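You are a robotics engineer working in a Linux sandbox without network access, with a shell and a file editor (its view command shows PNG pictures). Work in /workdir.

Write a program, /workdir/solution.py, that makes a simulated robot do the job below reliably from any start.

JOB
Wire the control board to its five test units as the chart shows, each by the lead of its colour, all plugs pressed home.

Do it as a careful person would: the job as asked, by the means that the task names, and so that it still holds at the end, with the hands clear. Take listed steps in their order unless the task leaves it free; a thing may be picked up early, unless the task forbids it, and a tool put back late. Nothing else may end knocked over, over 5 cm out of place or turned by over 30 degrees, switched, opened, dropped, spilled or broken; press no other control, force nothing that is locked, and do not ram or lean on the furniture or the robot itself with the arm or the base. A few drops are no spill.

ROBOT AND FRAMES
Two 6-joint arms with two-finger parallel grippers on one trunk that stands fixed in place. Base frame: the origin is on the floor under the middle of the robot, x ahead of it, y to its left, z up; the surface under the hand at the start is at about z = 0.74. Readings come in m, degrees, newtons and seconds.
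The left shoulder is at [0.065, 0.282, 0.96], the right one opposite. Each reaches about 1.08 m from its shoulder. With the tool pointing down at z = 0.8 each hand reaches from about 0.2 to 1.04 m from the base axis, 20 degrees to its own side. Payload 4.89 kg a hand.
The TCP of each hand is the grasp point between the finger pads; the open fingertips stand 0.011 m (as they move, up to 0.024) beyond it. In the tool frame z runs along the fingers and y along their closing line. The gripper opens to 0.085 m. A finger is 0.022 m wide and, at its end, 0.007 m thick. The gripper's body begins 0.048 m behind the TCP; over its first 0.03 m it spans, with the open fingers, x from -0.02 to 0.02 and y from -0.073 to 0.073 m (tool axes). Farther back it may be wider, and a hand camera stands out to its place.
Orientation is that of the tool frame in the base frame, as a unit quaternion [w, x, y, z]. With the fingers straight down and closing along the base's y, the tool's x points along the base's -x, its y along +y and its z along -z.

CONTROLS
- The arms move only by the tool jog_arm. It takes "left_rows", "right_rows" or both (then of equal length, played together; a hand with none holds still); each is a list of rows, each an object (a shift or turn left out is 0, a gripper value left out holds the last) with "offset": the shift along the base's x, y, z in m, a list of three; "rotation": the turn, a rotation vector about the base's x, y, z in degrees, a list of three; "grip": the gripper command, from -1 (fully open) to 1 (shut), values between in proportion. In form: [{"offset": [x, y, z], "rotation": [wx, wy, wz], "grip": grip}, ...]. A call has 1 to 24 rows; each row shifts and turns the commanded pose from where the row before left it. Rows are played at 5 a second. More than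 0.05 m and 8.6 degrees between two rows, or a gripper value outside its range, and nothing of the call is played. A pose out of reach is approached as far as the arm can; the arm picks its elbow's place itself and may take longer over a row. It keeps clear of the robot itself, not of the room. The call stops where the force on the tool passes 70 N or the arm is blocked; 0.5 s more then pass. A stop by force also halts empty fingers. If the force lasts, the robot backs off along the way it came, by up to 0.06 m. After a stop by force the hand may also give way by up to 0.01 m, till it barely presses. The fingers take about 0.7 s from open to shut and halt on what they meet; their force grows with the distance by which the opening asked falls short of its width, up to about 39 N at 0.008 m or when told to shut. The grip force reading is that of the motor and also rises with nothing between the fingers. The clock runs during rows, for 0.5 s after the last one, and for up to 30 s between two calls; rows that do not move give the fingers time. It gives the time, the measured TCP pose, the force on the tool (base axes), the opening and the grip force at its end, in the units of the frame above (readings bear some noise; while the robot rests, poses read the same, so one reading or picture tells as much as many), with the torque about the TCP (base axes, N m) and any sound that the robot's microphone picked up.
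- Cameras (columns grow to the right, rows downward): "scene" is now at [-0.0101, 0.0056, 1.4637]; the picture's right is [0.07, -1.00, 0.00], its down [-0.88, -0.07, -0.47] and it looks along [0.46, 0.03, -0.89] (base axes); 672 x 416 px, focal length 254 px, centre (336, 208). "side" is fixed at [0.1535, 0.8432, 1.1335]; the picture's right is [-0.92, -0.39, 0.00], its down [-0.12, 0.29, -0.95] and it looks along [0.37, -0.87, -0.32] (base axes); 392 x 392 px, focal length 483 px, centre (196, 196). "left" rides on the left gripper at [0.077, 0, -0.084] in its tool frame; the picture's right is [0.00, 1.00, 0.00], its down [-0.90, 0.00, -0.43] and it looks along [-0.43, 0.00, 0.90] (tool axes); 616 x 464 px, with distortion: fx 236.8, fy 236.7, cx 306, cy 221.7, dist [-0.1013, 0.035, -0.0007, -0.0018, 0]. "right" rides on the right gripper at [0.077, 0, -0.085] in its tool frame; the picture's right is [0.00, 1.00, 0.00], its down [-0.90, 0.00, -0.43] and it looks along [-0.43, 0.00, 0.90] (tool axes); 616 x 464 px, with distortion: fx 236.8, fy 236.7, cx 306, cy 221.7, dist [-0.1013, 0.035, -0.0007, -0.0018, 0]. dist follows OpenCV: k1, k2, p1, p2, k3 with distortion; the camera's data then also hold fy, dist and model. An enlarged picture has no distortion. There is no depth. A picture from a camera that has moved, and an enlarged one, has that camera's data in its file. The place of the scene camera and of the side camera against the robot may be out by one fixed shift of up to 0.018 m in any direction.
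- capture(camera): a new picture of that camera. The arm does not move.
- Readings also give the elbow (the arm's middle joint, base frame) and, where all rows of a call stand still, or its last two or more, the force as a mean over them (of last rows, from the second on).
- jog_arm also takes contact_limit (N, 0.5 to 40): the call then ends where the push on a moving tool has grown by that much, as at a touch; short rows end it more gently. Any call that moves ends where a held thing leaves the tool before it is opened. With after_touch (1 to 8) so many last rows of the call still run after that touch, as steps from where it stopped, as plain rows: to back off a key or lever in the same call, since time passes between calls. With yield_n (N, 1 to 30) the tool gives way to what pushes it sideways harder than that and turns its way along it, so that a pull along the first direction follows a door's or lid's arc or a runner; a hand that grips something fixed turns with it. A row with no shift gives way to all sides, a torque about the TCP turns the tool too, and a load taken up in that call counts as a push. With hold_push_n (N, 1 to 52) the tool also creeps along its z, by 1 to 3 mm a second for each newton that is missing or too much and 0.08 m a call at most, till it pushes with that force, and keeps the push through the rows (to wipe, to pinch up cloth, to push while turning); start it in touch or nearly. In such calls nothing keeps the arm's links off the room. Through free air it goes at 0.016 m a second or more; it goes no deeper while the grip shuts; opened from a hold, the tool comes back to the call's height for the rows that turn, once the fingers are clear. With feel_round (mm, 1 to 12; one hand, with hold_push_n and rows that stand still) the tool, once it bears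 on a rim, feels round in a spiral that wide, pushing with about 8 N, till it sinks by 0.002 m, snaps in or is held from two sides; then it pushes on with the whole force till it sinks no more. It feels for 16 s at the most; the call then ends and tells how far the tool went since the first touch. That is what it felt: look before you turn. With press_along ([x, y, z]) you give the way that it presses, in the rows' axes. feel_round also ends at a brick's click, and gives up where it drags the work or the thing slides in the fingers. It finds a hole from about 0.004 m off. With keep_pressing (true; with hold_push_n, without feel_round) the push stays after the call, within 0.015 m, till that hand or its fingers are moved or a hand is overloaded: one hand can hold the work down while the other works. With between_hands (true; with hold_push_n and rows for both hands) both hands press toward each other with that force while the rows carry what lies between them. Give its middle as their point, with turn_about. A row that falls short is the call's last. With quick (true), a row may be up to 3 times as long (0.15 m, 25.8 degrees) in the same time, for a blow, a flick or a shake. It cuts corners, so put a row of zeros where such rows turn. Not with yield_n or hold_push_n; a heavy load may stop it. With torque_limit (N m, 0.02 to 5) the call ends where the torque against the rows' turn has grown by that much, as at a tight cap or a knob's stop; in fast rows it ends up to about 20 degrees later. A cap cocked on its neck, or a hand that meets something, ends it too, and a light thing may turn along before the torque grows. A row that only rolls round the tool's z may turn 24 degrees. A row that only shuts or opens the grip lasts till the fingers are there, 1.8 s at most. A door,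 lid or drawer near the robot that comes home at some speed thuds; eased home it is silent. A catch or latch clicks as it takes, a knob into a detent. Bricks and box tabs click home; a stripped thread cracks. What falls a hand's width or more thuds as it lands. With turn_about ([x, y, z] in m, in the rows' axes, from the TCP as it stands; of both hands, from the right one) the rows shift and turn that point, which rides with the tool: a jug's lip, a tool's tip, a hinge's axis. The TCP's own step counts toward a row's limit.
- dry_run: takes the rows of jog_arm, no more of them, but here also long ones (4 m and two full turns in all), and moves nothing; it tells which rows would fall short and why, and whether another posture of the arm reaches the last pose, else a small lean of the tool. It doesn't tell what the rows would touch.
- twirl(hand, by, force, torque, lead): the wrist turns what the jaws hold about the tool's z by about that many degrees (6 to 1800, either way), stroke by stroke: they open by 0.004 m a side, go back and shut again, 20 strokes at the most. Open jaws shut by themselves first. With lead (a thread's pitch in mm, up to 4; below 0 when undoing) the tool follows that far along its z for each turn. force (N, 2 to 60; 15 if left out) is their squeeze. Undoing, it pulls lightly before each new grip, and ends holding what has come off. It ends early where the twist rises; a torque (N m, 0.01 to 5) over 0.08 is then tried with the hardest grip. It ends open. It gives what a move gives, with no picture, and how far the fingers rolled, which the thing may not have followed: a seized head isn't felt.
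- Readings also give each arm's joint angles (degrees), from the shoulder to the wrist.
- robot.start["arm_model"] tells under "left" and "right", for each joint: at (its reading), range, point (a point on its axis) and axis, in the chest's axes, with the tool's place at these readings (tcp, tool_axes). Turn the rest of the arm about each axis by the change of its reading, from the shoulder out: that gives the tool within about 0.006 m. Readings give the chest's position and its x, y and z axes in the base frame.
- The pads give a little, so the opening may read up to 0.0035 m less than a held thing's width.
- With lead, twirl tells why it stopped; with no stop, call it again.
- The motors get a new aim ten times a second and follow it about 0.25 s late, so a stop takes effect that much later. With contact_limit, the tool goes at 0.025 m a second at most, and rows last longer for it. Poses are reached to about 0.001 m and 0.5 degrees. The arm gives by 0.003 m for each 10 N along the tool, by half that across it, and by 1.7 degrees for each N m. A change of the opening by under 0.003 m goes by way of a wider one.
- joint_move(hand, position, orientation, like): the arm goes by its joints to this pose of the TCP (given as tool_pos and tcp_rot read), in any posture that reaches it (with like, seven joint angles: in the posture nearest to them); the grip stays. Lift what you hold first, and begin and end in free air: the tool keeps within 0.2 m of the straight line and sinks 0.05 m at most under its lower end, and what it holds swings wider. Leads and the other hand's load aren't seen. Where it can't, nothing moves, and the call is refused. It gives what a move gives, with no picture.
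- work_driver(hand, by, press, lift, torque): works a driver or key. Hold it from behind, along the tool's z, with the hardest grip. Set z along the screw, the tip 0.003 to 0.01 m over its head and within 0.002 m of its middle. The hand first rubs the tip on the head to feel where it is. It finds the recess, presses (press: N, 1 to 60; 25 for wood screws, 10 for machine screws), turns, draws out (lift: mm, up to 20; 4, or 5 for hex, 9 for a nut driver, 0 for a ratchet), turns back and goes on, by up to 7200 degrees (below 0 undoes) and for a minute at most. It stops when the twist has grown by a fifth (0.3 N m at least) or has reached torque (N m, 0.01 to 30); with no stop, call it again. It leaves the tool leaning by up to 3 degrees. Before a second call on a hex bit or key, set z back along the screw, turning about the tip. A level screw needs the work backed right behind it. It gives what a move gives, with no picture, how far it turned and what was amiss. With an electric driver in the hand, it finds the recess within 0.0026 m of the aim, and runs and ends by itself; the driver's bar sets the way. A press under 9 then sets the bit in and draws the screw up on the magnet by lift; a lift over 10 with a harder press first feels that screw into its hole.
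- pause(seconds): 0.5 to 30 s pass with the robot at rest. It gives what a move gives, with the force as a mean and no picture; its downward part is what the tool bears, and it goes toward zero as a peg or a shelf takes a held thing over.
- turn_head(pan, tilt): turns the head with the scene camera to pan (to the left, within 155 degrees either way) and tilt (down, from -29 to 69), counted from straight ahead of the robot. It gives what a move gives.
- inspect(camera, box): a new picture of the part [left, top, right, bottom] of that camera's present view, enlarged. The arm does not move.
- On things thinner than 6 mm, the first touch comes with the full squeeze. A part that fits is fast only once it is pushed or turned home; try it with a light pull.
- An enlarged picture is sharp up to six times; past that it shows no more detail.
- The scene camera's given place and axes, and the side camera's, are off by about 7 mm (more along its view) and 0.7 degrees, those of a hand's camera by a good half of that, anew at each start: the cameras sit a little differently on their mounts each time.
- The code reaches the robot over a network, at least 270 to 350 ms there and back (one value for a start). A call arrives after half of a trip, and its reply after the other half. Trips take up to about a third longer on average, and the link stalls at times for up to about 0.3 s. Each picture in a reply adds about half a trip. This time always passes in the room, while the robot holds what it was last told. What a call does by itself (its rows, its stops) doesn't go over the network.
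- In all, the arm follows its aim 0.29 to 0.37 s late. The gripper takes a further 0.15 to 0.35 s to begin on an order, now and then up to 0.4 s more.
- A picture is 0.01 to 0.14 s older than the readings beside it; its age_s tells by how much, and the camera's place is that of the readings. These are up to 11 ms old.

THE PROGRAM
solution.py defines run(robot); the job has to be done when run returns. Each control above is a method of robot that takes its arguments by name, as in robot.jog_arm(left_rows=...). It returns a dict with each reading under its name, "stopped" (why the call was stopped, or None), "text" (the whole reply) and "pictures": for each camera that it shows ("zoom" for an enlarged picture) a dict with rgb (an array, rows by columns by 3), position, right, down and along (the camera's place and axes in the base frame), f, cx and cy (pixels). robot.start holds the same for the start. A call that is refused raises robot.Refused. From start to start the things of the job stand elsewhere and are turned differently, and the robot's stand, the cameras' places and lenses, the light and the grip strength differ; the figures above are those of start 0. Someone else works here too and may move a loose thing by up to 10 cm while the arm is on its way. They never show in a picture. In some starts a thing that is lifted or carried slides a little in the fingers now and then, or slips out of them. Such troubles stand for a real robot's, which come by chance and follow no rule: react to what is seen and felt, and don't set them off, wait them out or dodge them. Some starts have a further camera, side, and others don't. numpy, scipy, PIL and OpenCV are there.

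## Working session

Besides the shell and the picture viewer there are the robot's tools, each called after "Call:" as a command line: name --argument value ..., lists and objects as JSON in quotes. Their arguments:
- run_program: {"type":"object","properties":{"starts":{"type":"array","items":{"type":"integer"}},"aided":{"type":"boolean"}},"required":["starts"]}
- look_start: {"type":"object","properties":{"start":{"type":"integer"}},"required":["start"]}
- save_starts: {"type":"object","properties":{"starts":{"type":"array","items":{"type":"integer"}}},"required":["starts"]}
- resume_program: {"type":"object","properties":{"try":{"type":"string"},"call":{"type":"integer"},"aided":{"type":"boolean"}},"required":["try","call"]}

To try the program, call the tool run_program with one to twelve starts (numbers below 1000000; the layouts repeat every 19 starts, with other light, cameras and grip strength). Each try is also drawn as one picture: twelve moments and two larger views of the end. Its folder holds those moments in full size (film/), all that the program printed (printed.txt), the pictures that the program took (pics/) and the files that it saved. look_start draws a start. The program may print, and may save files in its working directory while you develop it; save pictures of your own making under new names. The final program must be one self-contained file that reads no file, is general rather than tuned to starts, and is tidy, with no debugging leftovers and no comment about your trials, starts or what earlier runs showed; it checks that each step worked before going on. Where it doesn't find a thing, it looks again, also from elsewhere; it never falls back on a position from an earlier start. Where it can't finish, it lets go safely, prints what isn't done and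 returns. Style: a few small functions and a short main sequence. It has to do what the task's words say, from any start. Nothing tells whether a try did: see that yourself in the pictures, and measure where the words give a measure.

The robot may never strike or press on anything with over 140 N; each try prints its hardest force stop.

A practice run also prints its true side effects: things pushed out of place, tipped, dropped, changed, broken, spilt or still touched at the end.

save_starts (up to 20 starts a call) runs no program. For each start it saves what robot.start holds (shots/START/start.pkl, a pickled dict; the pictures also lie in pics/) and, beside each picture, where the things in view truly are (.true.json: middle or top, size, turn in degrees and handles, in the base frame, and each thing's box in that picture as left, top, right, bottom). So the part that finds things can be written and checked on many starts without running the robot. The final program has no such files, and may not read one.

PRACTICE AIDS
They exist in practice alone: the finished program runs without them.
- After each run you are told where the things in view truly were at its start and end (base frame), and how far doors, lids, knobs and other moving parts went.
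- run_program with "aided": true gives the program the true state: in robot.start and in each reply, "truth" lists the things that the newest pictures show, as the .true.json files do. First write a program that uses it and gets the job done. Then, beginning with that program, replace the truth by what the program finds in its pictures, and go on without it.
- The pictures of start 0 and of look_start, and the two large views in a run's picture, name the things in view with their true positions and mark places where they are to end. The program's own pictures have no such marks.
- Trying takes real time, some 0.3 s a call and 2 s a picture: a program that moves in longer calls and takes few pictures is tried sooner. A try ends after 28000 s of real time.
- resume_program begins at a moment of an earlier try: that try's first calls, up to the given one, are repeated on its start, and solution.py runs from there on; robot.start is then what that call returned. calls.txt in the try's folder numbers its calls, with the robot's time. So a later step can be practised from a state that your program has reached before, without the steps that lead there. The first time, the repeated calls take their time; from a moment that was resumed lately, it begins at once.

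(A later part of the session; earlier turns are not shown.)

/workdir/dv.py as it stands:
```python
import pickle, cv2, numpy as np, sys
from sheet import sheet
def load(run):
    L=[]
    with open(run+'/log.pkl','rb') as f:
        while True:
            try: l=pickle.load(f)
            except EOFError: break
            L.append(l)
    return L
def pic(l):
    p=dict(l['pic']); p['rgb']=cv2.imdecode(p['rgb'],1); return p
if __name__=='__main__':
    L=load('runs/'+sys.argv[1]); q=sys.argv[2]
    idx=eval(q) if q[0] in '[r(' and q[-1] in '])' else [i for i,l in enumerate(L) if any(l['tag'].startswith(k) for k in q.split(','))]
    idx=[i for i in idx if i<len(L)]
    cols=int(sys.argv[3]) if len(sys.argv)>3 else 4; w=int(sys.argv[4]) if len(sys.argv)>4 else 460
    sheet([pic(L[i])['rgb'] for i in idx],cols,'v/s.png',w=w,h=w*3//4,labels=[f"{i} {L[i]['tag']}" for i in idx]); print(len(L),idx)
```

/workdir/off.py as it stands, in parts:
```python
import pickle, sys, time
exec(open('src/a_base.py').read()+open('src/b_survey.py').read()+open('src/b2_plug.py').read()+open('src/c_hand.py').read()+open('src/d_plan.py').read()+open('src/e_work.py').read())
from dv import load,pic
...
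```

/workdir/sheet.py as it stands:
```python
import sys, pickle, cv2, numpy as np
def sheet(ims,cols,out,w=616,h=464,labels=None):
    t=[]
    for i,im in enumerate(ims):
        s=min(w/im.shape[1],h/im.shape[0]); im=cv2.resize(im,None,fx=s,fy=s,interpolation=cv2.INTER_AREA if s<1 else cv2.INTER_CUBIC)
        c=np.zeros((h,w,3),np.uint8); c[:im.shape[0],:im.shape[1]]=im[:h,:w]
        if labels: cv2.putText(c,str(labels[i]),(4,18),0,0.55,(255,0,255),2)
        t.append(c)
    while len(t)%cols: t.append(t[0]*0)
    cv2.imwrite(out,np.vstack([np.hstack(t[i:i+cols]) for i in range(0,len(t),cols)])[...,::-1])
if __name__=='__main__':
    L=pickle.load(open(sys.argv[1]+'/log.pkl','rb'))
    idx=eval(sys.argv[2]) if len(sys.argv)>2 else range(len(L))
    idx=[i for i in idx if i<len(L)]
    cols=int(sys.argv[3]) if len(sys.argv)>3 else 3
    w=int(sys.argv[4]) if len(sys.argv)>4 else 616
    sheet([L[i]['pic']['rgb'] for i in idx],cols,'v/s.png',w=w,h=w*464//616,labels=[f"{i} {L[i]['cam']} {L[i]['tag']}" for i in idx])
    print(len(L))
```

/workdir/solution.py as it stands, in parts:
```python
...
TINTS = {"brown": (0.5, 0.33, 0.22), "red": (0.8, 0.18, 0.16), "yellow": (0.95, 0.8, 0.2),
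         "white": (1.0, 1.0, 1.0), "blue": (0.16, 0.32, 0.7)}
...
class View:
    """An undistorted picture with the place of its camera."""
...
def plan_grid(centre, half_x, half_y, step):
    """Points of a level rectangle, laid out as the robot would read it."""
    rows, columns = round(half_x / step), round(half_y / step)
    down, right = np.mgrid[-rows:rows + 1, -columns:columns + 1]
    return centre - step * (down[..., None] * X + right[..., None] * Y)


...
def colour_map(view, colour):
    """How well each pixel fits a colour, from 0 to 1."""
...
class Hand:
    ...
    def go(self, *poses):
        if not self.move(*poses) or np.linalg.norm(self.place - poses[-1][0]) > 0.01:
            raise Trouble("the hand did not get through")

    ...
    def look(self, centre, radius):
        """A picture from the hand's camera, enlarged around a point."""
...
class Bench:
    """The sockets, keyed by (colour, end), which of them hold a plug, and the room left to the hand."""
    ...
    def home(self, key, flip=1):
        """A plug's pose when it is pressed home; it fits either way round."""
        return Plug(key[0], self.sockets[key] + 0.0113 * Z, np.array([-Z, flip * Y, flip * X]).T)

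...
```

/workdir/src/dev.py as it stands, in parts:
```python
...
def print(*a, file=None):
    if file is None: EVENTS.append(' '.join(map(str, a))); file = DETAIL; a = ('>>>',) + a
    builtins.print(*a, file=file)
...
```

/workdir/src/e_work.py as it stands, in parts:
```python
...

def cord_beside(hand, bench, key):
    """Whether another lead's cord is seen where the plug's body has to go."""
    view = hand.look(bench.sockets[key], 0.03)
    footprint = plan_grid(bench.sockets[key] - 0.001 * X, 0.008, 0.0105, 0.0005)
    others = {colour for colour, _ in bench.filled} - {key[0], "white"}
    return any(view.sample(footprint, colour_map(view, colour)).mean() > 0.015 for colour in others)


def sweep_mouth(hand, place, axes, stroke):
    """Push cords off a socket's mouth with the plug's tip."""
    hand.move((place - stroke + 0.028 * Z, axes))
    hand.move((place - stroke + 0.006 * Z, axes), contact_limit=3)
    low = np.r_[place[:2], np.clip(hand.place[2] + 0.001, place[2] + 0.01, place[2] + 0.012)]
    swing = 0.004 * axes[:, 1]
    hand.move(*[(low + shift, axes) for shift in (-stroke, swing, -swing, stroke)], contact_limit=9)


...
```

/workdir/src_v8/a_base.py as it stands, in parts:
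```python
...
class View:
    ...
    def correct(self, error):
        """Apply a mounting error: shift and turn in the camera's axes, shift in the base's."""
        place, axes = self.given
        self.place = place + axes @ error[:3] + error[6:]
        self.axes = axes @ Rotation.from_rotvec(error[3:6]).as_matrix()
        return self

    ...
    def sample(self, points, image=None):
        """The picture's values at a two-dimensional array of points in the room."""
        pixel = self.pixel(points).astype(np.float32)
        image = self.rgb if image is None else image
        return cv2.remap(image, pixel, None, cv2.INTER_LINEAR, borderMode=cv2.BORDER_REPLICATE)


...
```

```bash
cd /workdir; sed -n '/^cord_beside/,/^let_go/p' runs/030_start106/detail.txt | cut -c1-170; python3 dv.py 030_start106 '[6,7,8,9]' 4 460
```

```text
cord_beside left  (blue, port) 
  #28 pic 6 cord_beside 
= cord_beside True  cpu 0.0
sweep_mouth left [ 0.4819 -0.012   0.8045] axes[-0. 38.  0.] [ 0.017  0.    -0.   ] 
  #29 t=1019.0 L 2  [0.4653, -0.0114, 0.8313] [ 0. 39. -0.] F [0.5, -0.8, 0.7] gap 0.013 
  #30 t=1021.1 L 2 {'contact_limit': 3} [0.4653, -0.0129, 0.8128] [ 0. 39. -0.] F [-0.5, -1.2, 1.1] gap 0.013 stopped in row 2 (left hand): the force on the tool changed 
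  #31 t=1024.2 L 5 {'contact_limit': 9} [0.4987, -0.0115, 0.8147] [ 0. 39. -0.] F [-1.1, 0.5, 0.4] gap 0.013 
= sweep_mouth None  cpu 0.0
  #32 t=1025.8 L 3  [0.4619, -0.0121, 0.8649] [ 0. 38. -0.] F [-0.7, -0.4, -0.7] gap 0.013 
cord_beside left  (blue, port) 
  #33 pic 7 cord_beside 
= cord_beside False  cpu 0.1
  #34 t=1027.9 L 2  [0.4618, -0.012, 0.8326] [-0. 39. -0.] F [0.7, 0.3, -0.1] gap 0.013 
  #35 t=1030.1 L 2 {'contact_limit': 7} [0.482, -0.0115, 0.8147] [ 0. 39. -0.] F [-0.3, -0.7, 0.0] gap 0.013 
  #36 t=1031.5 L 2 {'contact_limit': 7} [0.4819, -0.0125, 0.8169] [ 0. 38. -0.] F [0.3, -0.4, 0.4] gap 0.013 
press_home left blue[-0.0036  0.      0.0244][ -0. -52.   0.] q0.97 
  #37 t=1035.7 L 5 {'hold_push_n': 16, 'feel_round': 6, 'press_along': [0, 0, -1]} [0.4812, -0.0122, 0.8036] [ 0. 40.  0.] F [0.7, -0.3, 0.1] gap 0.013 stopped in row 5 (
  #38 t=1037.1 L 2  [0.4822, -0.0121, 0.804] [ 0. 38.  0.] F [-0.9, -0.2, 0.7] gap 0.013 
press_firmly left 
  #39 t=1039.0 L 5 {'hold_push_n': 26, 'press_along': [0, 0, -1]} [0.4821, -0.0122, 0.8016] [ 1. 39.  0.] F [-0.9, 3.7, 21.3] gap 0.0128 
  #40 t=1041.0 L 5 {'hold_push_n': 2, 'press_along': [0, 0, -1]} [0.4826, -0.0122, 0.802] [ 0. 38.  0.] F [-0.4, -0.3, 2.6] gap 0.0128 
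= press_firmly None  cpu 0.0
= press_home True  cpu 0.0
let_go left 
10 [6, 7, 8, 9]
```

View /workdir/v/s.png

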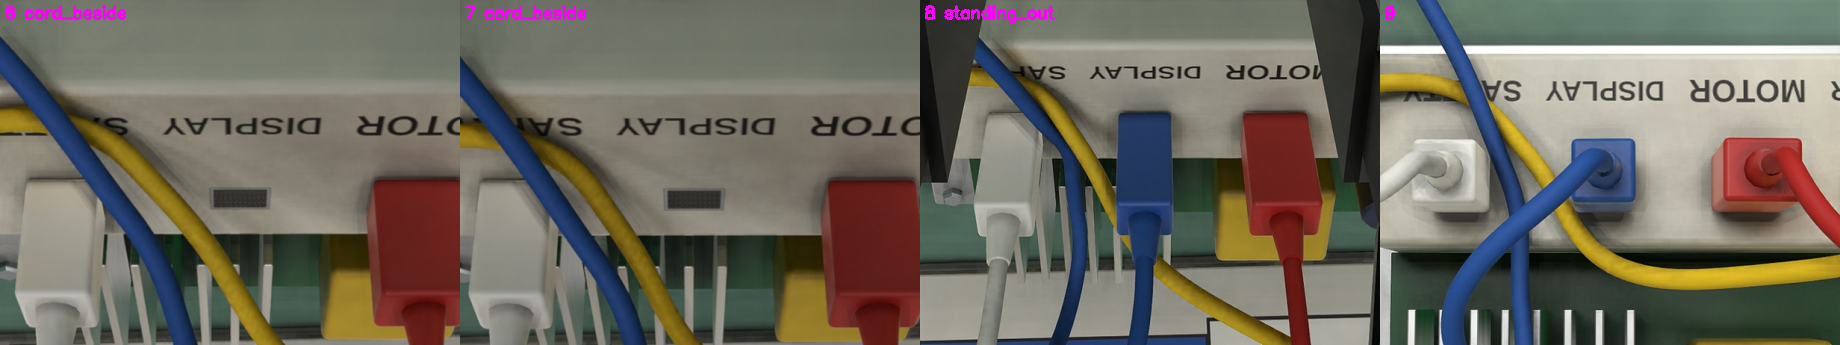

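```bash
cd /workdir; rm -rf src_v9; cp -r src src_v9; ./build.sh dev.py; grep -n "^CAP" solution.py
```

```text
1293 ../solution.py
1209:CAP, WALL, T0 = 900, 3300, time.time()
```

Call:
run_program --starts '[107,108,109,110,111,112,113,114,115,116,117,118]'

```text
start 107: the program ran to its end; ended at 1117 s after 558 calls; force stops 0; side effects: none; picture: runs/031_start107/film.png
truly, at the start (base frame, m): brown lead middle [0.313, -0.11, 0.747]; brown plug middle [0.309, -0.003, 0.747], turned -10.0 degrees; brown plug middle [0.356, -0.011, 0.747], turned -10.0 degrees; red lead middle [0.304, -0.254, 0.743]; red plug middle [0.294, -0.145, 0.746], turned -8.0 degrees; red plug middle [0.342, -0.152, 0.746], turned -8.0 degrees; yellow lead middle [0.321, 0.229, 0.743]; yellow plug middle [0.313, 0.337, 0.746], turned -8.0 degrees; yellow plug middle [0.36, 0.33, 0.746], turned -9.0 degrees; white lead middle [0.352, 0.042, 0.744]; white plug middle [0.322, 0.092, 0.746], turned 19.0 degrees; white plug middle [0.368, 0.108, 0.746], turned 19.0 degrees; blue lead middle [0.229, -0.107, 0.743]; blue plug middle [0.225, 0.002, 0.746], turned -11.0 degrees; blue plug middle [0.272, -0.007, 0.746], turned -11.0 degrees; wiring chart middle [0.723, -0.007, 0.873], turned -91.0 degrees
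truly, at the end (base frame, m): brown lead middle [0.45, 0.128, 0.793]; brown plug middle [0.45, 0.085, 0.788], turned 91.0 degrees; brown plug middle [0.45, 0.17, 0.788], turned -90.0 degrees; red lead middle [0.444, 0.133, 0.814]; red plug middle [0.451, 0.25, 0.788], turned 90.0 degrees; red plug middle [0.45, 0.02, 0.788], turned 90.0 degrees; yellow lead middle [0.47, -0.04, 0.805]; yellow plug middle [0.45, 0.052, 0.788], turned 89.0 degrees; yellow plug middle [0.45, -0.12, 0.788], turned 91.0 degrees; white lead middle [0.421, -0.116, 0.782]; white plug middle [0.45, -0.044, 0.788], turned 90.0 degrees; white plug middle [0.45, -0.179, 0.788], turned 90.0 degrees; blue lead middle [0.445, -0.131, 0.829]; blue plug middle [0.45, -0.24, 0.788], turned -90.0 degrees; blue plug middle [0.45, -0.012, 0.788], turned 90.0 degrees
t=1116.4 calls=558 wall=2082 brown: plug is not square between the pads; brown: plug cannot be seated as it is held; yellow lead: something was in the fingers' way; red lead: something was in the fingers' way; All five leads are plugged in.

start 108: the program ran to its end; ended at 971 s after 468 calls; force stops 0; side effects: none; picture: runs/031_start108/film.png
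truly, at the start (base frame, m): brown lead middle [0.336, -0.205, 0.744]; brown plug middle [0.331, -0.095, 0.746], turned -10.0 degrees; brown plug middle [0.377, -0.106, 0.746], turned -10.0 degrees; red lead middle [0.324, -0.226, 0.745]; red plug middle [0.235, -0.169, 0.746], turned 39.0 degrees; red plug middle [0.271, -0.127, 0.747], turned 38.0 degrees; yellow lead middle [0.241, 0.242, 0.743]; yellow plug middle [0.277, 0.344, 0.746], turned -32.0 degrees; yellow plug middle [0.318, 0.319, 0.746], turned -32.0 degrees; white lead middle [0.349, 0.075, 0.743]; white plug middle [0.323, 0.181, 0.746], turned 1.0 degrees; white plug middle [0.371, 0.182, 0.746], turned 1.0 degrees; blue lead middle [0.255, -0.076, 0.743]; blue plug middle [0.228, -0.003, 0.746], turned -10.0 degrees; blue plug middle [0.275, -0.012, 0.746], turned -10.0 degrees; wiring chart middle [0.72, 0.062, 0.873], turned -82.0 degrees
truly, at the end (base frame, m): brown lead middle [0.47, 0.137, 0.817]; brown plug middle [0.45, 0.085, 0.788], turned 90.0 degrees; brown plug middle [0.45, 0.17, 0.788], turned -90.0 degrees; red lead middle [0.462, 0.136, 0.837]; red plug middle [0.45, 0.021, 0.789], turned -90.0 degrees; red plug middle [0.45, 0.25, 0.788], turned 88.0 degrees; yellow lead middle [0.507, -0.03, 0.831]; yellow plug middle [0.45, 0.052, 0.788], turned 90.0 degrees; yellow plug middle [0.45, -0.12, 0.788], turned -90.0 degrees; white lead middle [0.444, -0.118, 0.803]; white plug middle [0.45, -0.044, 0.788], turned 90.0 degrees; white plug middle [0.45, -0.18, 0.788], turned 90.0 degrees; blue lead middle [0.45, -0.108, 0.822]; blue plug middle [0.45, -0.24, 0.788], turned 89.0 degrees; blue plug middle [0.45, -0.012, 0.788], turned 90.0 degrees
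t=970.6 calls=468 wall=1885 All five leads are plugged in.

start 109: the program ran to its end; ended at 1058 s after 536 calls; force stops 0; side effects: none; picture: runs/031_start109/film.png
truly, at the start (base frame, m): brown lead middle [0.36, -0.123, 0.743]; brown plug middle [0.323, -0.021, 0.746], turned 7.0 degrees; brown plug middle [0.371, -0.015, 0.746], turned 7.0 degrees; red lead middle [0.227, -0.245, 0.743]; red plug middle [0.226, -0.136, 0.746], turned -13.0 degrees; red plug middle [0.273, -0.147, 0.746], turned -13.0 degrees; yellow lead middle [0.311, 0.221, 0.743]; yellow plug middle [0.31, 0.304, 0.746], turned 21.0 degrees; yellow plug middle [0.355, 0.321, 0.746], turned 21.0 degrees; white lead middle [0.303, 0.06, 0.743]; white plug middle [0.308, 0.168, 0.746], turned -16.0 degrees; white plug middle [0.355, 0.155, 0.746], turned -16.0 degrees; blue lead middle [0.265, -0.021, 0.744]; blue plug middle [0.22, 0.079, 0.746], turned 11.0 degrees; blue plug middle [0.268, 0.087, 0.746], turned 13.0 degrees; wiring chart middle [0.679, 0.152, 0.873], turned -86.0 degrees
truly, at the end (base frame, m): brown lead middle [0.453, 0.119, 0.799]; brown plug middle [0.45, 0.084, 0.788], turned 90.0 degrees; brown plug middle [0.45, 0.17, 0.788], turned -90.0 degrees; red lead middle [0.435, 0.131, 0.803]; red plug middle [0.45, 0.25, 0.788], turned 90.0 degrees; red plug middle [0.45, 0.02, 0.788], turned 90.0 degrees; yellow lead middle [0.471, -0.043, 0.809]; yellow plug middle [0.45, 0.052, 0.788], turned 90.0 degrees; yellow plug middle [0.45, -0.12, 0.788], turned 90.0 degrees; white lead middle [0.444, -0.118, 0.803]; white plug middle [0.45, -0.044, 0.788], turned 90.0 degrees; white plug middle [0.45, -0.18, 0.788], turned 90.0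 degrees; blue lead middle [0.455, -0.12, 0.815]; blue plug middle [0.45, -0.24, 0.788], turned -90.0 degrees; blue plug middle [0.45, -0.012, 0.788], turned 90.0 degrees
t=1057.7 calls=536 wall=2005 Not seen to be home: yellow unit

start 110: the program ran to its end; ended at 944 s after 477 calls; force stops 0; side effects: none; picture: runs/031_start110/film.png
truly, at the start (base frame, m): brown lead middle [0.37, -0.161, 0.743]; brown plug middle [0.333, -0.059, 0.746], turned 7.0 degrees; brown plug middle [0.381, -0.053, 0.747], turned 6.0 degrees; red lead middle [0.23, -0.292, 0.743]; red plug middle [0.248, -0.184, 0.746], turned -22.0 degrees; red plug middle [0.292, -0.203, 0.746], turned -22.0 degrees; yellow lead middle [0.333, 0.175, 0.743]; yellow plug middle [0.338, 0.266, 0.746], turned 8.0 degrees; yellow plug middle [0.386, 0.273, 0.746], turned 8.0 degrees; white lead middle [0.365, 0.003, 0.743]; white plug middle [0.319, 0.101, 0.746], turned 12.0 degrees; white plug middle [0.366, 0.111, 0.746], turned 12.0 degrees; blue lead middle [0.279, -0.072, 0.743]; blue plug middle [0.233, 0.026, 0.746], turned 12.0 degrees; blue plug middle [0.28, 0.036, 0.746], turned 12.0 degrees; wiring chart middle [0.672, 0.069, 0.873], turned -87.0 degrees
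truly, at the end (base frame, m): brown lead middle [0.501, 0.118, 0.801]; brown plug middle [0.45, 0.084, 0.788], turned 90.0 degrees; brown plug middle [0.449, 0.17, 0.788], turned -90.0 degrees; red lead middle [0.444, 0.133, 0.812]; red plug middle [0.45, 0.25, 0.788], turned 91.0 degrees; red plug middle [0.45, 0.021, 0.788], turned 91.0 degrees; yellow lead middle [0.47, -0.041, 0.806]; yellow plug middle [0.45, 0.052, 0.788], turned 90.0 degrees; yellow plug middle [0.45, -0.12, 0.788], turned 90.0 degrees; white lead middle [0.439, -0.119, 0.799]; white plug middle [0.45, -0.045, 0.788], turned 90.0 degrees; white plug middle [0.45, -0.18, 0.788], turned 90.0 degrees; blue lead middle [0.453, -0.122, 0.816]; blue plug middle [0.45, -0.24, 0.788], turned -90.0 degrees; blue plug middle [0.45, -0.012, 0.788], turned 90.0 degrees
t=943.7 calls=477 wall=1730 All five leads are plugged in.

start 111: the program ran to its end; ended at 937 s after 467 calls; force stops 0; side effects: none; picture: runs/031_start111/film.png
truly, at the start (base frame, m): brown lead middle [0.413, -0.153, 0.743]; brown plug middle [0.373, -0.053, 0.746], turned 9.0 degrees; brown plug middle [0.42, -0.045, 0.746], turned 9.0 degrees; red lead middle [0.313, -0.288, 0.743]; red plug middle [0.298, -0.18, 0.746], turned -5.0 degrees; red plug middle [0.346, -0.185, 0.746], turned -5.0 degrees; yellow lead middle [0.397, 0.235, 0.743]; yellow plug middle [0.392, 0.343, 0.746], turned -10.0 degrees; yellow plug middle [0.439, 0.334, 0.746], turned -10.0 degrees; white lead middle [0.427, 0.082, 0.743]; white plug middle [0.395, 0.186, 0.746], turned 4.0 degrees; white plug middle [0.443, 0.19, 0.746], turned 4.0 degrees; blue lead middle [0.268, -0.074, 0.743]; blue plug middle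 [0.287, 0.033, 0.746], turned -23.0 degrees; blue plug middle [0.331, 0.015, 0.746], turned -23.0 degrees; wiring chart middle [0.747, 0.065, 0.873], turned -90.0 degrees
truly, at the end (base frame, m): brown lead middle [0.552, 0.117, 0.801]; brown plug middle [0.5, 0.084, 0.788], turned 90.0 degrees; brown plug middle [0.5, 0.17, 0.788], turned -90.0 degrees; red lead middle [0.519, 0.13, 0.821]; red plug middle [0.5, 0.25, 0.788], turned 90.0 degrees; red plug middle [0.5, 0.02, 0.788], turned 91.0 degrees; yellow lead middle [0.521, -0.039, 0.805]; yellow plug middle [0.5, 0.053, 0.788], turned 90.0 degrees; yellow plug middle [0.5, -0.12, 0.788], turned 90.0 degrees; white lead middle [0.499, -0.117, 0.806]; white plug middle [0.5, -0.044, 0.788], turned 90.0 degrees; white plug middle [0.5, -0.18, 0.788], turned 90.0 degrees; blue lead middle [0.501, -0.123, 0.816]; blue plug middle [0.5, -0.24, 0.788], turned -90.0 degrees; blue plug middle [0.5, -0.012, 0.788], turned 90.0 degrees
t=937.2 calls=467 wall=1835 All five leads are plugged in.

start 112: the program ran to its end; ended at 941 s after 484 calls; force stops 0; side effects: none; picture: runs/031_start112/film.png
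truly, at the start (base frame, m): brown lead middle [0.307, -0.161, 0.743]; brown plug middle [0.318, -0.05, 0.746], turned -27.0 degrees; brown plug middle [0.361, -0.072, 0.746], turned -27.0 degrees; red lead middle [0.245, -0.226, 0.743]; red plug middle [0.221, -0.12, 0.746], turned 0.0 degrees; red plug middle [0.269, -0.12, 0.746], turned 0.0 degrees; yellow lead middle [0.293, 0.205, 0.743]; yellow plug middle [0.318, 0.31, 0.746], turned -26.0 degrees; yellow plug middle [0.361, 0.289, 0.746], turned -26.0 degrees; white lead middle [0.372, 0.052, 0.743]; white plug middle [0.321, 0.143, 0.746], turned 24.0 degrees; white plug middle [0.365, 0.163, 0.746], turned 24.0 degrees; blue lead middle [0.241, -0.065, 0.743]; blue plug middle [0.227, -0.015, 0.746], turned -28.0 degrees; blue plug middle [0.27, -0.037, 0.746], turned -28.0 degrees; wiring chart middle [0.666, -0.015, 0.873], turned -95.0 degrees
truly, at the end (base frame, m): brown lead middle [0.447, 0.137, 0.809]; brown plug middle [0.45, 0.084, 0.788], turned 90.0 degrees; brown plug middle [0.45, 0.17, 0.788], turned -90.0 degrees; red lead middle [0.43, 0.131, 0.814]; red plug middle [0.45, 0.25, 0.788], turned 91.0 degrees; red plug middle [0.45, 0.02, 0.788], turned 91.0 degrees; yellow lead middle [0.47, -0.039, 0.805]; yellow plug middle [0.45, 0.052, 0.788], turned 89.0 degrees; yellow plug middle [0.45, -0.12, 0.788], turned 90.0 degrees; white lead middle [0.442, -0.117, 0.804]; white plug middle [0.45, -0.044, 0.788], turned 89.0 degrees; white plug middle [0.45, -0.18, 0.788], turned 91.0 degrees; blue lead middle [0.428, -0.116, 0.808]; blue plug middle [0.45, -0.24, 0.788], turned -91.0 degrees; blue plug middle [0.45, -0.012, 0.788], turned 91.0 degrees
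t=940.9 calls=484 wall=1807 All five leads are plugged in.

start 113: the program ran to its end; ended at 1048 s after 501 calls; force stops 0; side effects: none; picture: runs/031_start113/film.png
truly, at the start (base frame, m): brown lead middle [0.417, -0.183, 0.743]; brown plug middle [0.372, -0.084, 0.746], turned 12.0 degrees; brown plug middle [0.419, -0.074, 0.746], turned 12.0 degrees; red lead middle [0.307, -0.261, 0.743]; red plug middle [0.291, -0.153, 0.746], turned -4.0 degrees; red plug middle [0.339, -0.157, 0.746], turned -4.0 degrees; yellow lead middle [0.275, 0.188, 0.743]; yellow plug middle [0.282, 0.296, 0.746], turned -17.0 degrees; yellow plug middle [0.328, 0.282, 0.746], turned -17.0 degrees; white lead middle [0.413, 0.136, 0.743]; white plug middle [0.391, 0.243, 0.746], turned -1.0 degrees; white plug middle [0.439, 0.242, 0.746], turned -1.0 degrees; blue lead middle [0.305, -0.024, 0.743]; blue plug middle [0.285, 0.082, 0.746], turned -2.0 degrees; blue plug middle [0.333, 0.081, 0.746], turned -2.0 degrees; wiring chart middle [0.751, 0.003, 0.873], turned -89.0 degrees
truly, at the end (base frame, m): brown lead middle [0.511, 0.143, 0.812]; brown plug middle [0.5, 0.084, 0.788], turned 90.0 degrees; brown plug middle [0.5, 0.17, 0.788], turned -91.0 degrees; red lead middle [0.493, 0.13, 0.814]; red plug middle [0.5, 0.25, 0.788], turned 90.0 degrees; red plug middle [0.5, 0.02, 0.788], turned 90.0 degrees; yellow lead middle [0.543, -0.027, 0.807]; yellow plug middle [0.5, -0.12, 0.788], turned -89.0 degrees; yellow plug middle [0.5, 0.052, 0.788], turned 90.0 degrees; white lead middle [0.489, -0.118, 0.797]; white plug middle [0.5, -0.044, 0.788], turned 90.0 degrees; white plug middle [0.5, -0.18, 0.788], turned 90.0 degrees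; blue lead middle [0.493, -0.126, 0.818]; blue plug middle [0.5, -0.24, 0.788], turned -89.0 degrees; blue plug middle [0.5, -0.012, 0.788], turned 90.0 degrees
t=1047.8 calls=501 wall=1991 brown lead: something was in the fingers' way; All five leads are plugged in.

start 114: the program ran to its end; ended at 1304 s after 668 calls; force stops 0; side effects: none; picture: runs/031_start114/film.png
truly, at the start (base frame, m): brown lead middle [0.309, -0.127, 0.743]; brown plug middle [0.328, -0.02, 0.746], turned -23.0 degrees; brown plug middle [0.372, -0.039, 0.746], turned -23.0 degrees; red lead middle [0.236, -0.12, 0.744]; red plug middle [0.211, -0.014, 0.746], turned 1.0 degrees; red plug middle [0.259, -0.013, 0.747], turned 0.0 degrees; yellow lead middle [0.297, 0.247, 0.743]; yellow plug middle [0.335, 0.322, 0.746], turned -7.0 degrees; yellow plug middle [0.383, 0.316, 0.746], turned -8.0 degrees; white lead middle [0.317, 0.134, 0.743]; white plug middle [0.318, 0.244, 0.746], turned -16.0 degrees; white plug middle [0.364, 0.231, 0.746], turned -16.0 degrees; blue lead middle [0.254, -0.037, 0.743]; blue plug middle [0.229, 0.069, 0.746], turned 0.0 degrees; blue plug middle [0.277, 0.069, 0.746], turned 0.0 degrees; wiring chart middle [0.68, -0.045, 0.873], turned -95.0 degrees
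truly, at the end (base frame, m): brown lead middle [0.448, 0.123, 0.796]; brown plug middle [0.45, 0.084, 0.788], turned 91.0 degrees; brown plug middle [0.45, 0.17, 0.788], turned -90.0 degrees; red lead middle [0.436, 0.132, 0.872]; red plug middle [0.45, 0.021, 0.788], turned 91.0 degrees; red plug middle [0.45, 0.251, 0.789], turned 90.0 degrees; yellow lead middle [0.469, -0.045, 0.808]; yellow plug middle [0.45, 0.052, 0.788], turned 90.0 degrees; yellow plug middle [0.45, -0.12, 0.788], turned 91.0 degrees; white lead middle [0.456, -0.121, 0.811]; white plug middle [0.45, -0.044, 0.788], turned 90.0 degrees; white plug middle [0.45, -0.18, 0.788], turned 90.0 degrees; blue lead middle [0.448, -0.121, 0.815]; blue plug middle [0.449, -0.24, 0.788], turned -90.0 degrees; blue plug middle [0.45, -0.012, 0.788], turned 90.0 degrees
t=1304.2 calls=668 wall=2684 yellow: plug cannot be seated as it is held; yellow lead: something was in the fingers' way; All five leads are plugged in.

start 115: the program ran to its end; ended at 973 s after 480 calls; force stops 0; side effects: none; picture: runs/031_start115/film.png
truly, at the start (base frame, m): brown lead middle [0.331, -0.167, 0.743]; brown plug middle [0.316, -0.059, 0.747], turned -5.0 degrees; brown plug middle [0.364, -0.063, 0.746], turned -5.0 degrees; red lead middle [0.262, -0.297, 0.743]; red plug middle [0.242, -0.19, 0.746], turned -2.0 degrees; red plug middle [0.29, -0.192, 0.746], turned -2.0 degrees; yellow lead middle [0.343, 0.221, 0.743]; yellow plug middle [0.294, 0.318, 0.746], turned 14.0 degrees; yellow plug middle [0.341, 0.329, 0.746], turned 14.0 degrees; white lead middle [0.351, 0.065, 0.743]; white plug middle [0.316, 0.167, 0.746], turned 6.0 degrees; white plug middle [0.364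, 0.172, 0.746], turned 6.0 degrees; blue lead middle [0.3, -0.039, 0.743]; blue plug middle [0.23, 0.044, 0.746], turned 27.0 degrees; blue plug middle [0.273, 0.066, 0.746], turned 27.0 degrees; wiring chart middle [0.723, -0.03, 0.873], turned -80.0 degrees
truly, at the end (base frame, m): brown lead middle [0.501, 0.115, 0.799]; brown plug middle [0.45, 0.084, 0.788], turned 90.0 degrees; brown plug middle [0.45, 0.17, 0.788], turned -88.0 degrees; red lead middle [0.452, 0.131, 0.824]; red plug middle [0.45, 0.25, 0.788], turned 89.0 degrees; red plug middle [0.45, 0.02, 0.788], turned 90.0 degrees; yellow lead middle [0.479, -0.048, 0.815]; yellow plug middle [0.45, 0.052, 0.788], turned 89.0 degrees; yellow plug middle [0.45, -0.12, 0.788], turned 90.0 degrees; white lead middle [0.453, -0.099, 0.797]; white plug middle [0.45, -0.18, 0.788], turned -90.0 degrees; white plug middle [0.45, -0.044, 0.788], turned 90.0 degrees; blue lead middle [0.437, -0.129, 0.827]; blue plug middle [0.45, -0.24, 0.788], turned -90.0 degrees; blue plug middle [0.45, -0.012, 0.788], turned 90.0 degrees
t=973.3 calls=480 wall=1840 brown: plug has moved; All five leads are plugged in.

start 116: the program ran to its end; ended at 934 s after 459 calls; force stops 0; side effects: none; picture: runs/031_start116/film.png
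truly, at the start (base frame, m): brown lead middle [0.38, -0.091, 0.743]; brown plug middle [0.329, 0.003, 0.746], turned 19.0 degrees; brown plug middle [0.374, 0.019, 0.746], turned 19.0 degrees; red lead middle [0.286, -0.166, 0.743]; red plug middle [0.24, -0.067, 0.746], turned 12.0 degrees; red plug middle [0.287, -0.057, 0.746], turned 12.0 degrees; yellow lead middle [0.374, 0.276, 0.743]; yellow plug middle [0.366, 0.384, 0.746], turned -9.0 degrees; yellow plug middle [0.414, 0.377, 0.746], turned -9.0 degrees; white lead middle [0.366, 0.116, 0.743]; white plug middle [0.325, 0.206, 0.746], turned 26.0 degrees; white plug middle [0.368, 0.228, 0.746], turned 26.0 degrees; blue lead middle [0.223, 0.024, 0.743]; blue plug middle [0.243, 0.13, 0.746], turned -24.0 degrees; blue plug middle [0.287, 0.111, 0.746], turned -24.0 degrees; thumb bolt middle [0.475, 0.48, 0.763], turned -90.0 degrees
truly, at the end (base frame, m): brown lead middle [0.513, 0.176, 0.845]; brown plug middle [0.45, 0.134, 0.788], turned 90.0 degrees; brown plug middle [0.45, 0.22, 0.788], turned 90.0 degrees; red lead middle [0.442, 0.179, 0.81]; red plug middle [0.45, 0.3, 0.788], turned 89.0 degrees; red plug middle [0.45, 0.07, 0.788], turned 90.0 degrees; yellow lead middle [0.471, 0.007, 0.804]; yellow plug middle [0.45, 0.102, 0.788], turned 90.0 degrees; yellow plug middle [0.45, -0.07, 0.788], turned 90.0 degrees; white lead middle [0.463, -0.103, 0.813]; white plug middle [0.45, -0.13, 0.788], turned 90.0 degrees; white plug middle [0.45, 0.006, 0.788], turned 90.0 degrees; blue lead middle [0.443, -0.075, 0.817]; blue plug middle [0.45, -0.19, 0.788], turned -89.0 degrees; blue plug middle [0.45, 0.038, 0.788], turned 90.0 degrees
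t=933.8 calls=459 wall=1848 All five leads are plugged in.

start 117: the program ran to its end; ended at 953 s after 470 calls; force stops 0; side effects: none; picture: runs/031_start117/film.png
truly, at the start (base frame, m): brown lead middle [0.373, -0.161, 0.743]; brown plug middle [0.375, -0.053, 0.746], turned -14.0 degrees; brown plug middle [0.422, -0.064, 0.746], turned -14.0 degrees; red lead middle [0.304, -0.255, 0.743]; red plug middle [0.287, -0.147, 0.746], turned -4.0 degrees; red plug middle [0.334, -0.15, 0.747], turned -4.0 degrees; yellow lead middle [0.279, 0.205, 0.743]; yellow plug middle [0.297, 0.312, 0.746], turned -22.0 degrees; yellow plug middle [0.341, 0.294, 0.746], turned -22.0 degrees; white lead middle [0.426, 0.163, 0.743]; white plug middle [0.385, 0.262, 0.746], turned 14.0 degrees; white plug middle [0.432, 0.273, 0.746], turned 14.0 degrees; blue lead middle [0.321, -0.067, 0.743]; blue plug middle [0.296, 0.009, 0.746], turned 35.0 degrees; blue plug middle [0.335, 0.036, 0.746], turned 35.0 degrees; wiring chart middle [0.759, 0.035, 0.873], turned -80.0 degrees
truly, at the end (base frame, m): brown lead middle [0.497, 0.123, 0.795]; brown plug middle [0.5, 0.084, 0.788], turned 90.0 degrees; brown plug middle [0.5, 0.17, 0.788], turned -90.0 degrees; red lead middle [0.505, 0.136, 0.826]; red plug middle [0.5, 0.251, 0.788], turned 90.0 degrees; red plug middle [0.5, 0.021, 0.788], turned 90.0 degrees; yellow lead middle [0.542, -0.025, 0.81]; yellow plug middle [0.5, -0.12, 0.788], turned -90.0 degrees; yellow plug middle [0.5, 0.052, 0.788], turned 90.0 degrees; white lead middle [0.489, -0.119, 0.799]; white plug middle [0.5, -0.044, 0.788], turned 90.0 degrees; white plug middle [0.5, -0.18, 0.788], turned 91.0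 degrees; blue lead middle [0.504, -0.148, 0.819]; blue plug middle [0.5, -0.24, 0.788], turned 90.0 degrees; blue plug middle [0.5, -0.012, 0.788], turned 90.0 degrees
t=953.0 calls=470 wall=1801 All five leads are plugged in.

start 118: the program ran to its end; ended at 1285 s after 630 calls; force stops 0; side effects: none; picture: runs/031_start118/film.png
truly, at the start (base frame, m): brown lead middle [0.397, -0.177, 0.743]; brown plug middle [0.374, -0.071, 0.746], turned -1.0 degrees; brown plug middle [0.422, -0.072, 0.746], turned -1.0 degrees; red lead middle [0.361, -0.286, 0.743]; red plug middle [0.301, -0.196, 0.746], turned 21.0 degrees; red plug middle [0.345, -0.179, 0.747], turned 21.0 degrees; yellow lead middle [0.406, 0.169, 0.743]; yellow plug middle [0.332, 0.249, 0.746], turned 30.0 degrees; yellow plug middle [0.374, 0.273, 0.746], turned 30.0 degrees; white lead middle [0.335, 0.048, 0.743]; white plug middle [0.312, 0.154, 0.746], turned -1.0 degrees; white plug middle [0.36, 0.153, 0.746], turned -1.0 degrees; blue lead middle [0.322, -0.097, 0.743]; blue plug middle [0.295, -0.006, 0.746], turned 24.0 degrees; blue plug middle [0.339, 0.013, 0.747], turned 24.0 degrees; spares carton middle [0.405, -0.45, 0.75], turned -85.0 degrees
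truly, at the end (base frame, m): brown lead middle [0.55, 0.066, 0.799]; brown plug middle [0.5, 0.035, 0.788], turned 90.0 degrees; brown plug middle [0.5, 0.12, 0.788], turned -89.0 degrees; red lead middle [0.493, 0.079, 0.808]; red plug middle [0.5, 0.2, 0.788], turned 90.0 degrees; red plug middle [0.5, -0.03, 0.788], turned 90.0 degrees; yellow lead middle [0.51, -0.094, 0.805]; yellow plug middle [0.5, 0.002, 0.788], turned 89.0 degrees; yellow plug middle [0.501, -0.17, 0.788], turned 90.0 degrees; white lead middle [0.495, -0.155, 0.795]; white plug middle [0.5, -0.23, 0.788], turned -90.0 degrees; white plug middle [0.5, -0.094, 0.788], turned 88.0 degrees; blue lead middle [0.49, -0.188, 0.824]; blue plug middle [0.5, -0.29, 0.788], turned -90.0 degrees; blue plug middle [0.5, -0.061, 0.788], turned 90.0 degrees
t=1285.2 calls=630 wall=2425 yellow lead: something was in the fingers' way; red lead: something was in the fingers' way; blue: lead was caught on something or slipped out; blue: plug cannot be seated as it is held; All five leads are plugged in.
```

```bash
cd /workdir; cat > t43.py <<'E'
import sys,re,glob,numpy as np
from dv import load,pic
from sheet import sheet
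ims=[];labs=[];n=0;fails=0
for run in sorted(glob.glob(f'runs/{sys.argv[1]}*')):
    LOG=load(run); L=open(run+'/detail.txt').read().split('\n')
    for i,l in enumerate(L):
        if l.startswith('cord_beside'):
            n+=1; k=int(re.search(r'pic (\d+)',L[i+1])[1]); res='True' in L[i+2]
            j=next((j for j in range(i,len(L)) if L[j].startswith('= press_home')),None); ok=j and 'True' in L[j]
            if res or not ok:
                key=l[l.index('('):]; print(run[5:],key,res,ok); ims.append(pic(LOG[k])['rgb']); labs.append(f"{run[14:]} {key} {'sweep' if res else '-'} {'ok' if ok else 'NO'}")
print(n); sheet(ims,5,'v/s.png',w=370,h=277,labels=labs)
E
python3 t43.py 031; grep -n "^= standing_out 0\.00\(0[7-9]\|[1-9]\)\|^= standing_out None\|^press_again" runs/031_*/detail.txt | cut -c1-120; python3 t39.py 031
```

```text
031_start107 (white, port)  True True
031_start108 (red, port)  True True
031_start108 (white, unit)  True True
031_start109 (white, port)  True True
031_start109 (white, unit)  True True
031_start111 (red, unit)  True True
031_start111 (white, port)  True True
031_start111 (white, unit)  True True
031_start112 (white, port)  True True
031_start112 (white, unit)  True True
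031_start112 (blue, port)  True True
031_start113 (brown, unit)  False False
031_start113 (red, port)  True True
031_start113 (white, unit)  True True
031_start114 (white, port)  True True
031_start114 (white, unit)  True True
031_start116 (white, port)  True True
031_start117 (red, unit)  True True
031_start118 (white, port)  True True
031_start118 (blue, port)  True True
121
runs/031_start109/detail.txt:734:= standing_out 0.0025  cpu 1.3
runs/031_start109/detail.txt:748:press_again (left, right)  (yellow, unit) 
runs/031_start109/detail.txt:830:= standing_out 0.0027  cpu 1.2
121 [-2.7  -1.5  -1.   -0.6  -0.2   0.2   0.82  1.  ]
('031_start107', 'white', np.float64(-0.044), True, False, np.float64(1.0), np.float64(1.6), np.float64(0.8))
('031_start108', 'yellow', np.float64(-0.12), True, False, np.float64(0.9), np.float64(0.8), np.float64(0.2))
('031_start113', 'brown', np.float64(0.197), False, False, np.float64(7.5), np.float64(7.8), np.float64(7.6))
```

View /workdir/v/s.png

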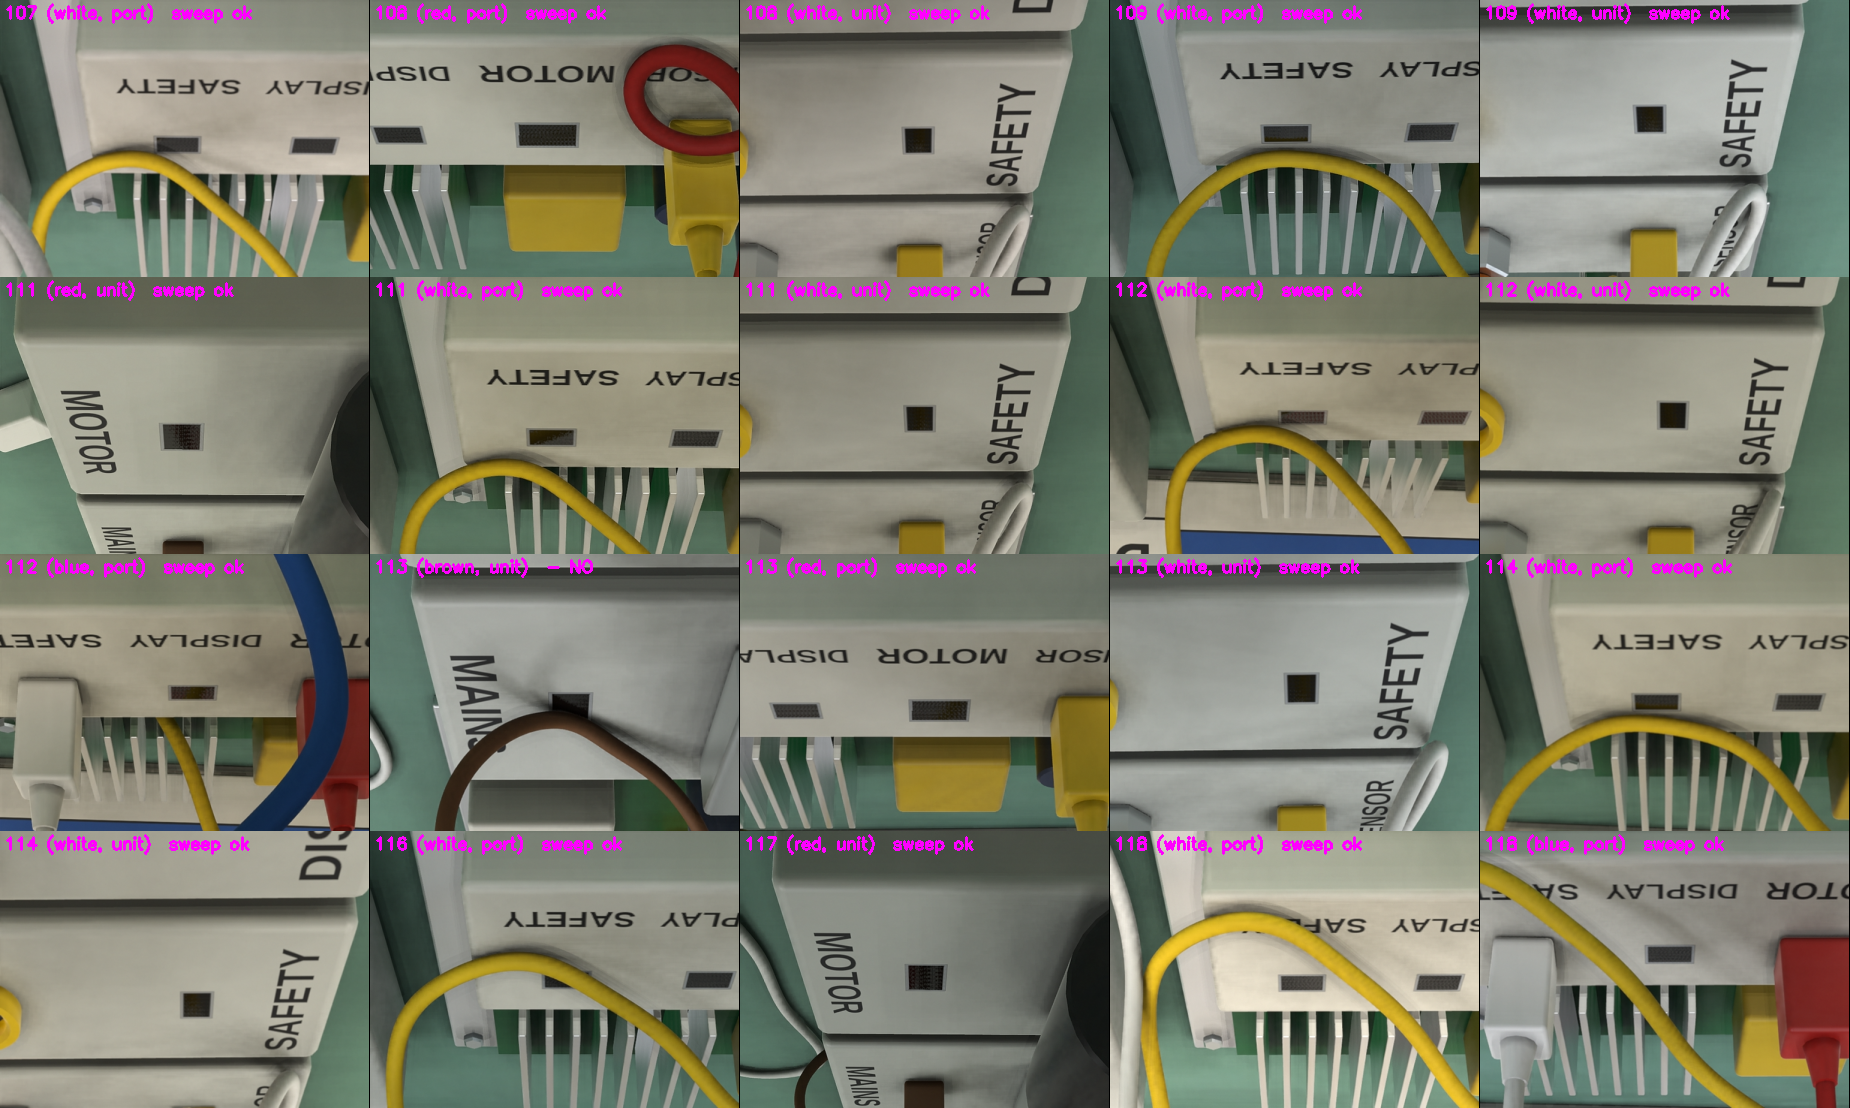

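```bash
cd /workdir; cat > t44.py <<'E'
import sys,re,glob,pickle,numpy as np
src=''.join(open('src/'+f).read() for f in ('a_base.py','b_survey.py','b2_plug.py','c_hand.py','d_plan.py','e_work.py'))
S={}; exec(src,S)
from dv import load,pic
from sheet import sheet
ims=[];labs=[];rest=[]
for run in sorted(glob.glob(f'runs/031*')):
    LOG=load(run); L=open(run+'/detail.txt').read().split('\n'); W=pickle.load(open(run+'/wiring.pkl','rb'))[0]
    for i,l in enumerate(L):
        if l.startswith('cord_beside'):
            k=int(re.search(r'pic (\d+)',L[i+1])[1]); col,end=re.search(r'\((\w+), (\w+)\)',l).groups(); s=W[col][end=='unit']
            v=S['View'](pic(LOG[k]),LOG[k]['white']).correct(LOG[k]['err'])
            g=S['plan_grid'](s-[0.001,0,0],0.008,0.0105,0.0005)
            ring=(np.abs(g-s)[...,:2]>S['SIZES'][col][1,[2,1]]+0.001).any(-1)
            sh={c:v.sample(g,S['colour_map'](v,c))[ring].mean() for c in ('brown','red','yellow','blue')}
            if max(sh.values())>0.003:
                print(run[14:],col,end,{c:round(float(x),3) for c,x in sh.items() if x>0.001})
                ims.append(pic(LOG[k])['rgb']); labs.append(f"{run[14:]} {col} {end} {max(sh.values()):.3f}")
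sheet(ims,6,'v/s.png',w=300,h=225,labels=labs)
E
python3 t44.py
```

```text
107 white port {'brown': 0.004, 'yellow': 0.141}
108 blue port {'blue': 0.273}
109 white port {'brown': 0.001, 'yellow': 0.036}
112 brown unit {'brown': 0.26}
112 white port {'brown': 0.004, 'yellow': 0.086}
113 brown unit {'brown': 0.315}
114 yellow port {'yellow': 0.008}
114 white port {'brown': 0.009, 'yellow': 0.114}
116 white port {'brown': 0.002, 'yellow': 0.371}
118 white port {'yellow': 0.12}
118 blue port {'yellow': 0.027}
```

View /workdir/v/s.png

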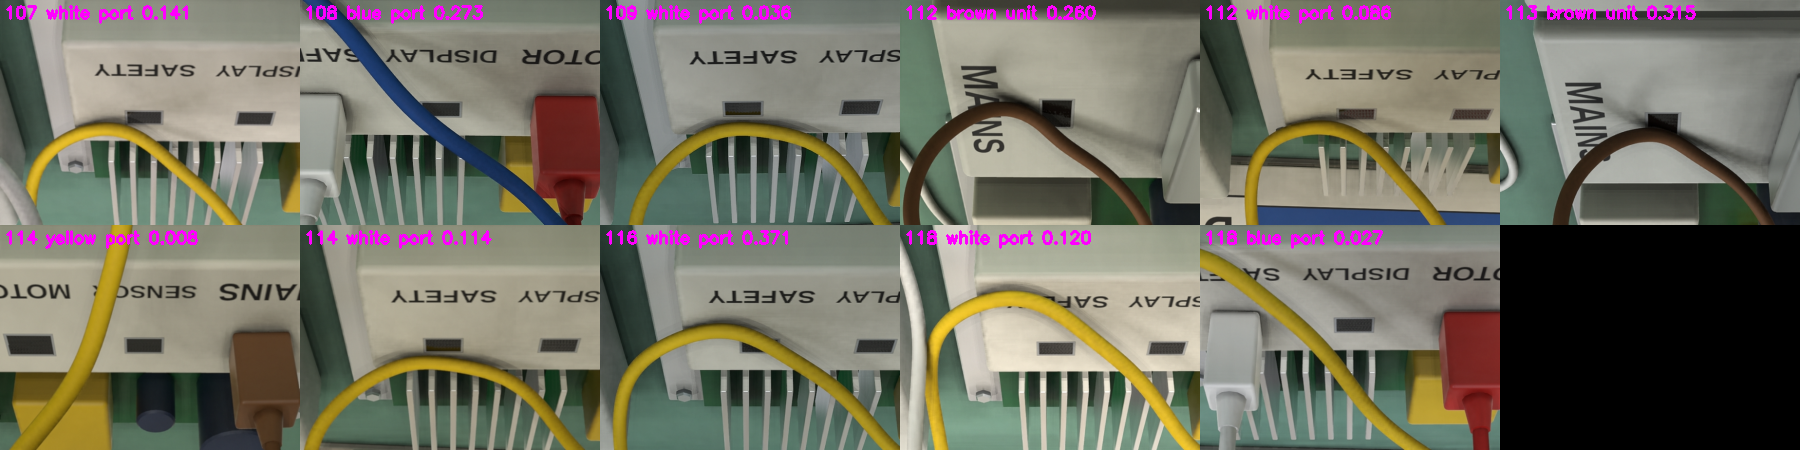

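```bash
cd /workdir; python3 - <<'E'
p='src/e_work.py'; s=open(p).read()
old=s[s.index('def cord_beside'):s.index('def sweep_mouth')]
new='''def cord_beside(hand, bench, key):
    """Whether a coloured cord is seen about a socket's mouth, where the plug's body has to go."""
    socket, blade = bench.sockets[key], bench.home(key).blade
    view, footprint = hand.look(socket, 0.03), plan_grid(socket - 0.001 * X, 0.008, 0.0105, 0.0005)
    rim = (np.abs(footprint - socket)[..., :2] > blade[[2, 1]] + 0.001).any(-1)
    return any(view.sample(footprint, colour_map(view, colour))[rim].mean() > 0.015
               for colour in TINTS if colour != "white")


'''
s=s.replace(old,new); open(p,'w').write(s)
E
cat > t45.py <<'E'
import re,glob,pickle,numpy as np,solution as S
from dv import load,pic
n=0;hits=[]
for run in sorted(glob.glob('runs/031*')):
    LOG=load(run); L=open(run+'/detail.txt').read().split('\n'); b=S.Bench(pickle.load(open(run+'/wiring.pkl','rb'))[0])
    for i,l in enumerate(L):
        if l.startswith('cord_beside'):
            k=int(re.search(r'pic (\d+)',L[i+1])[1]); key=re.search(r'\((\w+), (\w+)\)',l).groups()
            class H: look=staticmethod(lambda *a:S.View(pic(LOG[k]),LOG[k]['white']).correct(LOG[k]['err']))
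            n+=1
            if S.cord_beside(H,b,key): hits.append((run[14:],*key))
print(n,hits)
E
./build.sh; python3 t45.py; awk 'length>120' solution.py; python3 -m pyflakes solution.py 2>&1 | head; sed -n '718,734p' runs/031_start109/detail.txt | grep "pic\|fit_seated" | cut -c1-140; python3 dv.py 031_start109 "[$(sed -n '718,734p' runs/031_start109/detail.txt | grep -o 'pic [0-9]*' | awk '{printf "%s,",$2}')]" 4 460
```

```text
1204 ../solution.py
121 [('107', 'white', 'port'), ('108', 'blue', 'port'), ('109', 'white', 'port'), ('112', 'brown', 'unit'), ('112', 'white', 'port'), ('113', 'brown', 'unit'), ('114', 'white', 'port'), ('116', 'white', 'port'), ('118', 'white', 'port'), ('118', 'blue', 'port')]
python3.13: No module named pyflakes
  #464 pic 107 standing_out 
= fit_seated_plug white[ 0.4503 -0.18    0.7874][-167.   89.   13.] q0.22  cpu 0.3
  #467 pic 108 standing_out 
= fit_seated_plug yellow[ 0.4503 -0.1201  0.7899][-162.   89.   18.] q0.64  cpu 0.4
  #470 pic 109 standing_out 
= fit_seated_plug yellow[ 0.4481 -0.1208  0.7908][27. 82. 27.] q0.32  cpu 0.4
  #473 pic 110 standing_out 
= fit_seated_plug yellow[ 0.4484 -0.119   0.7902][-29.  83. -29.] q0.44  cpu 0.4
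126 [107, 108, 109, 110]
```

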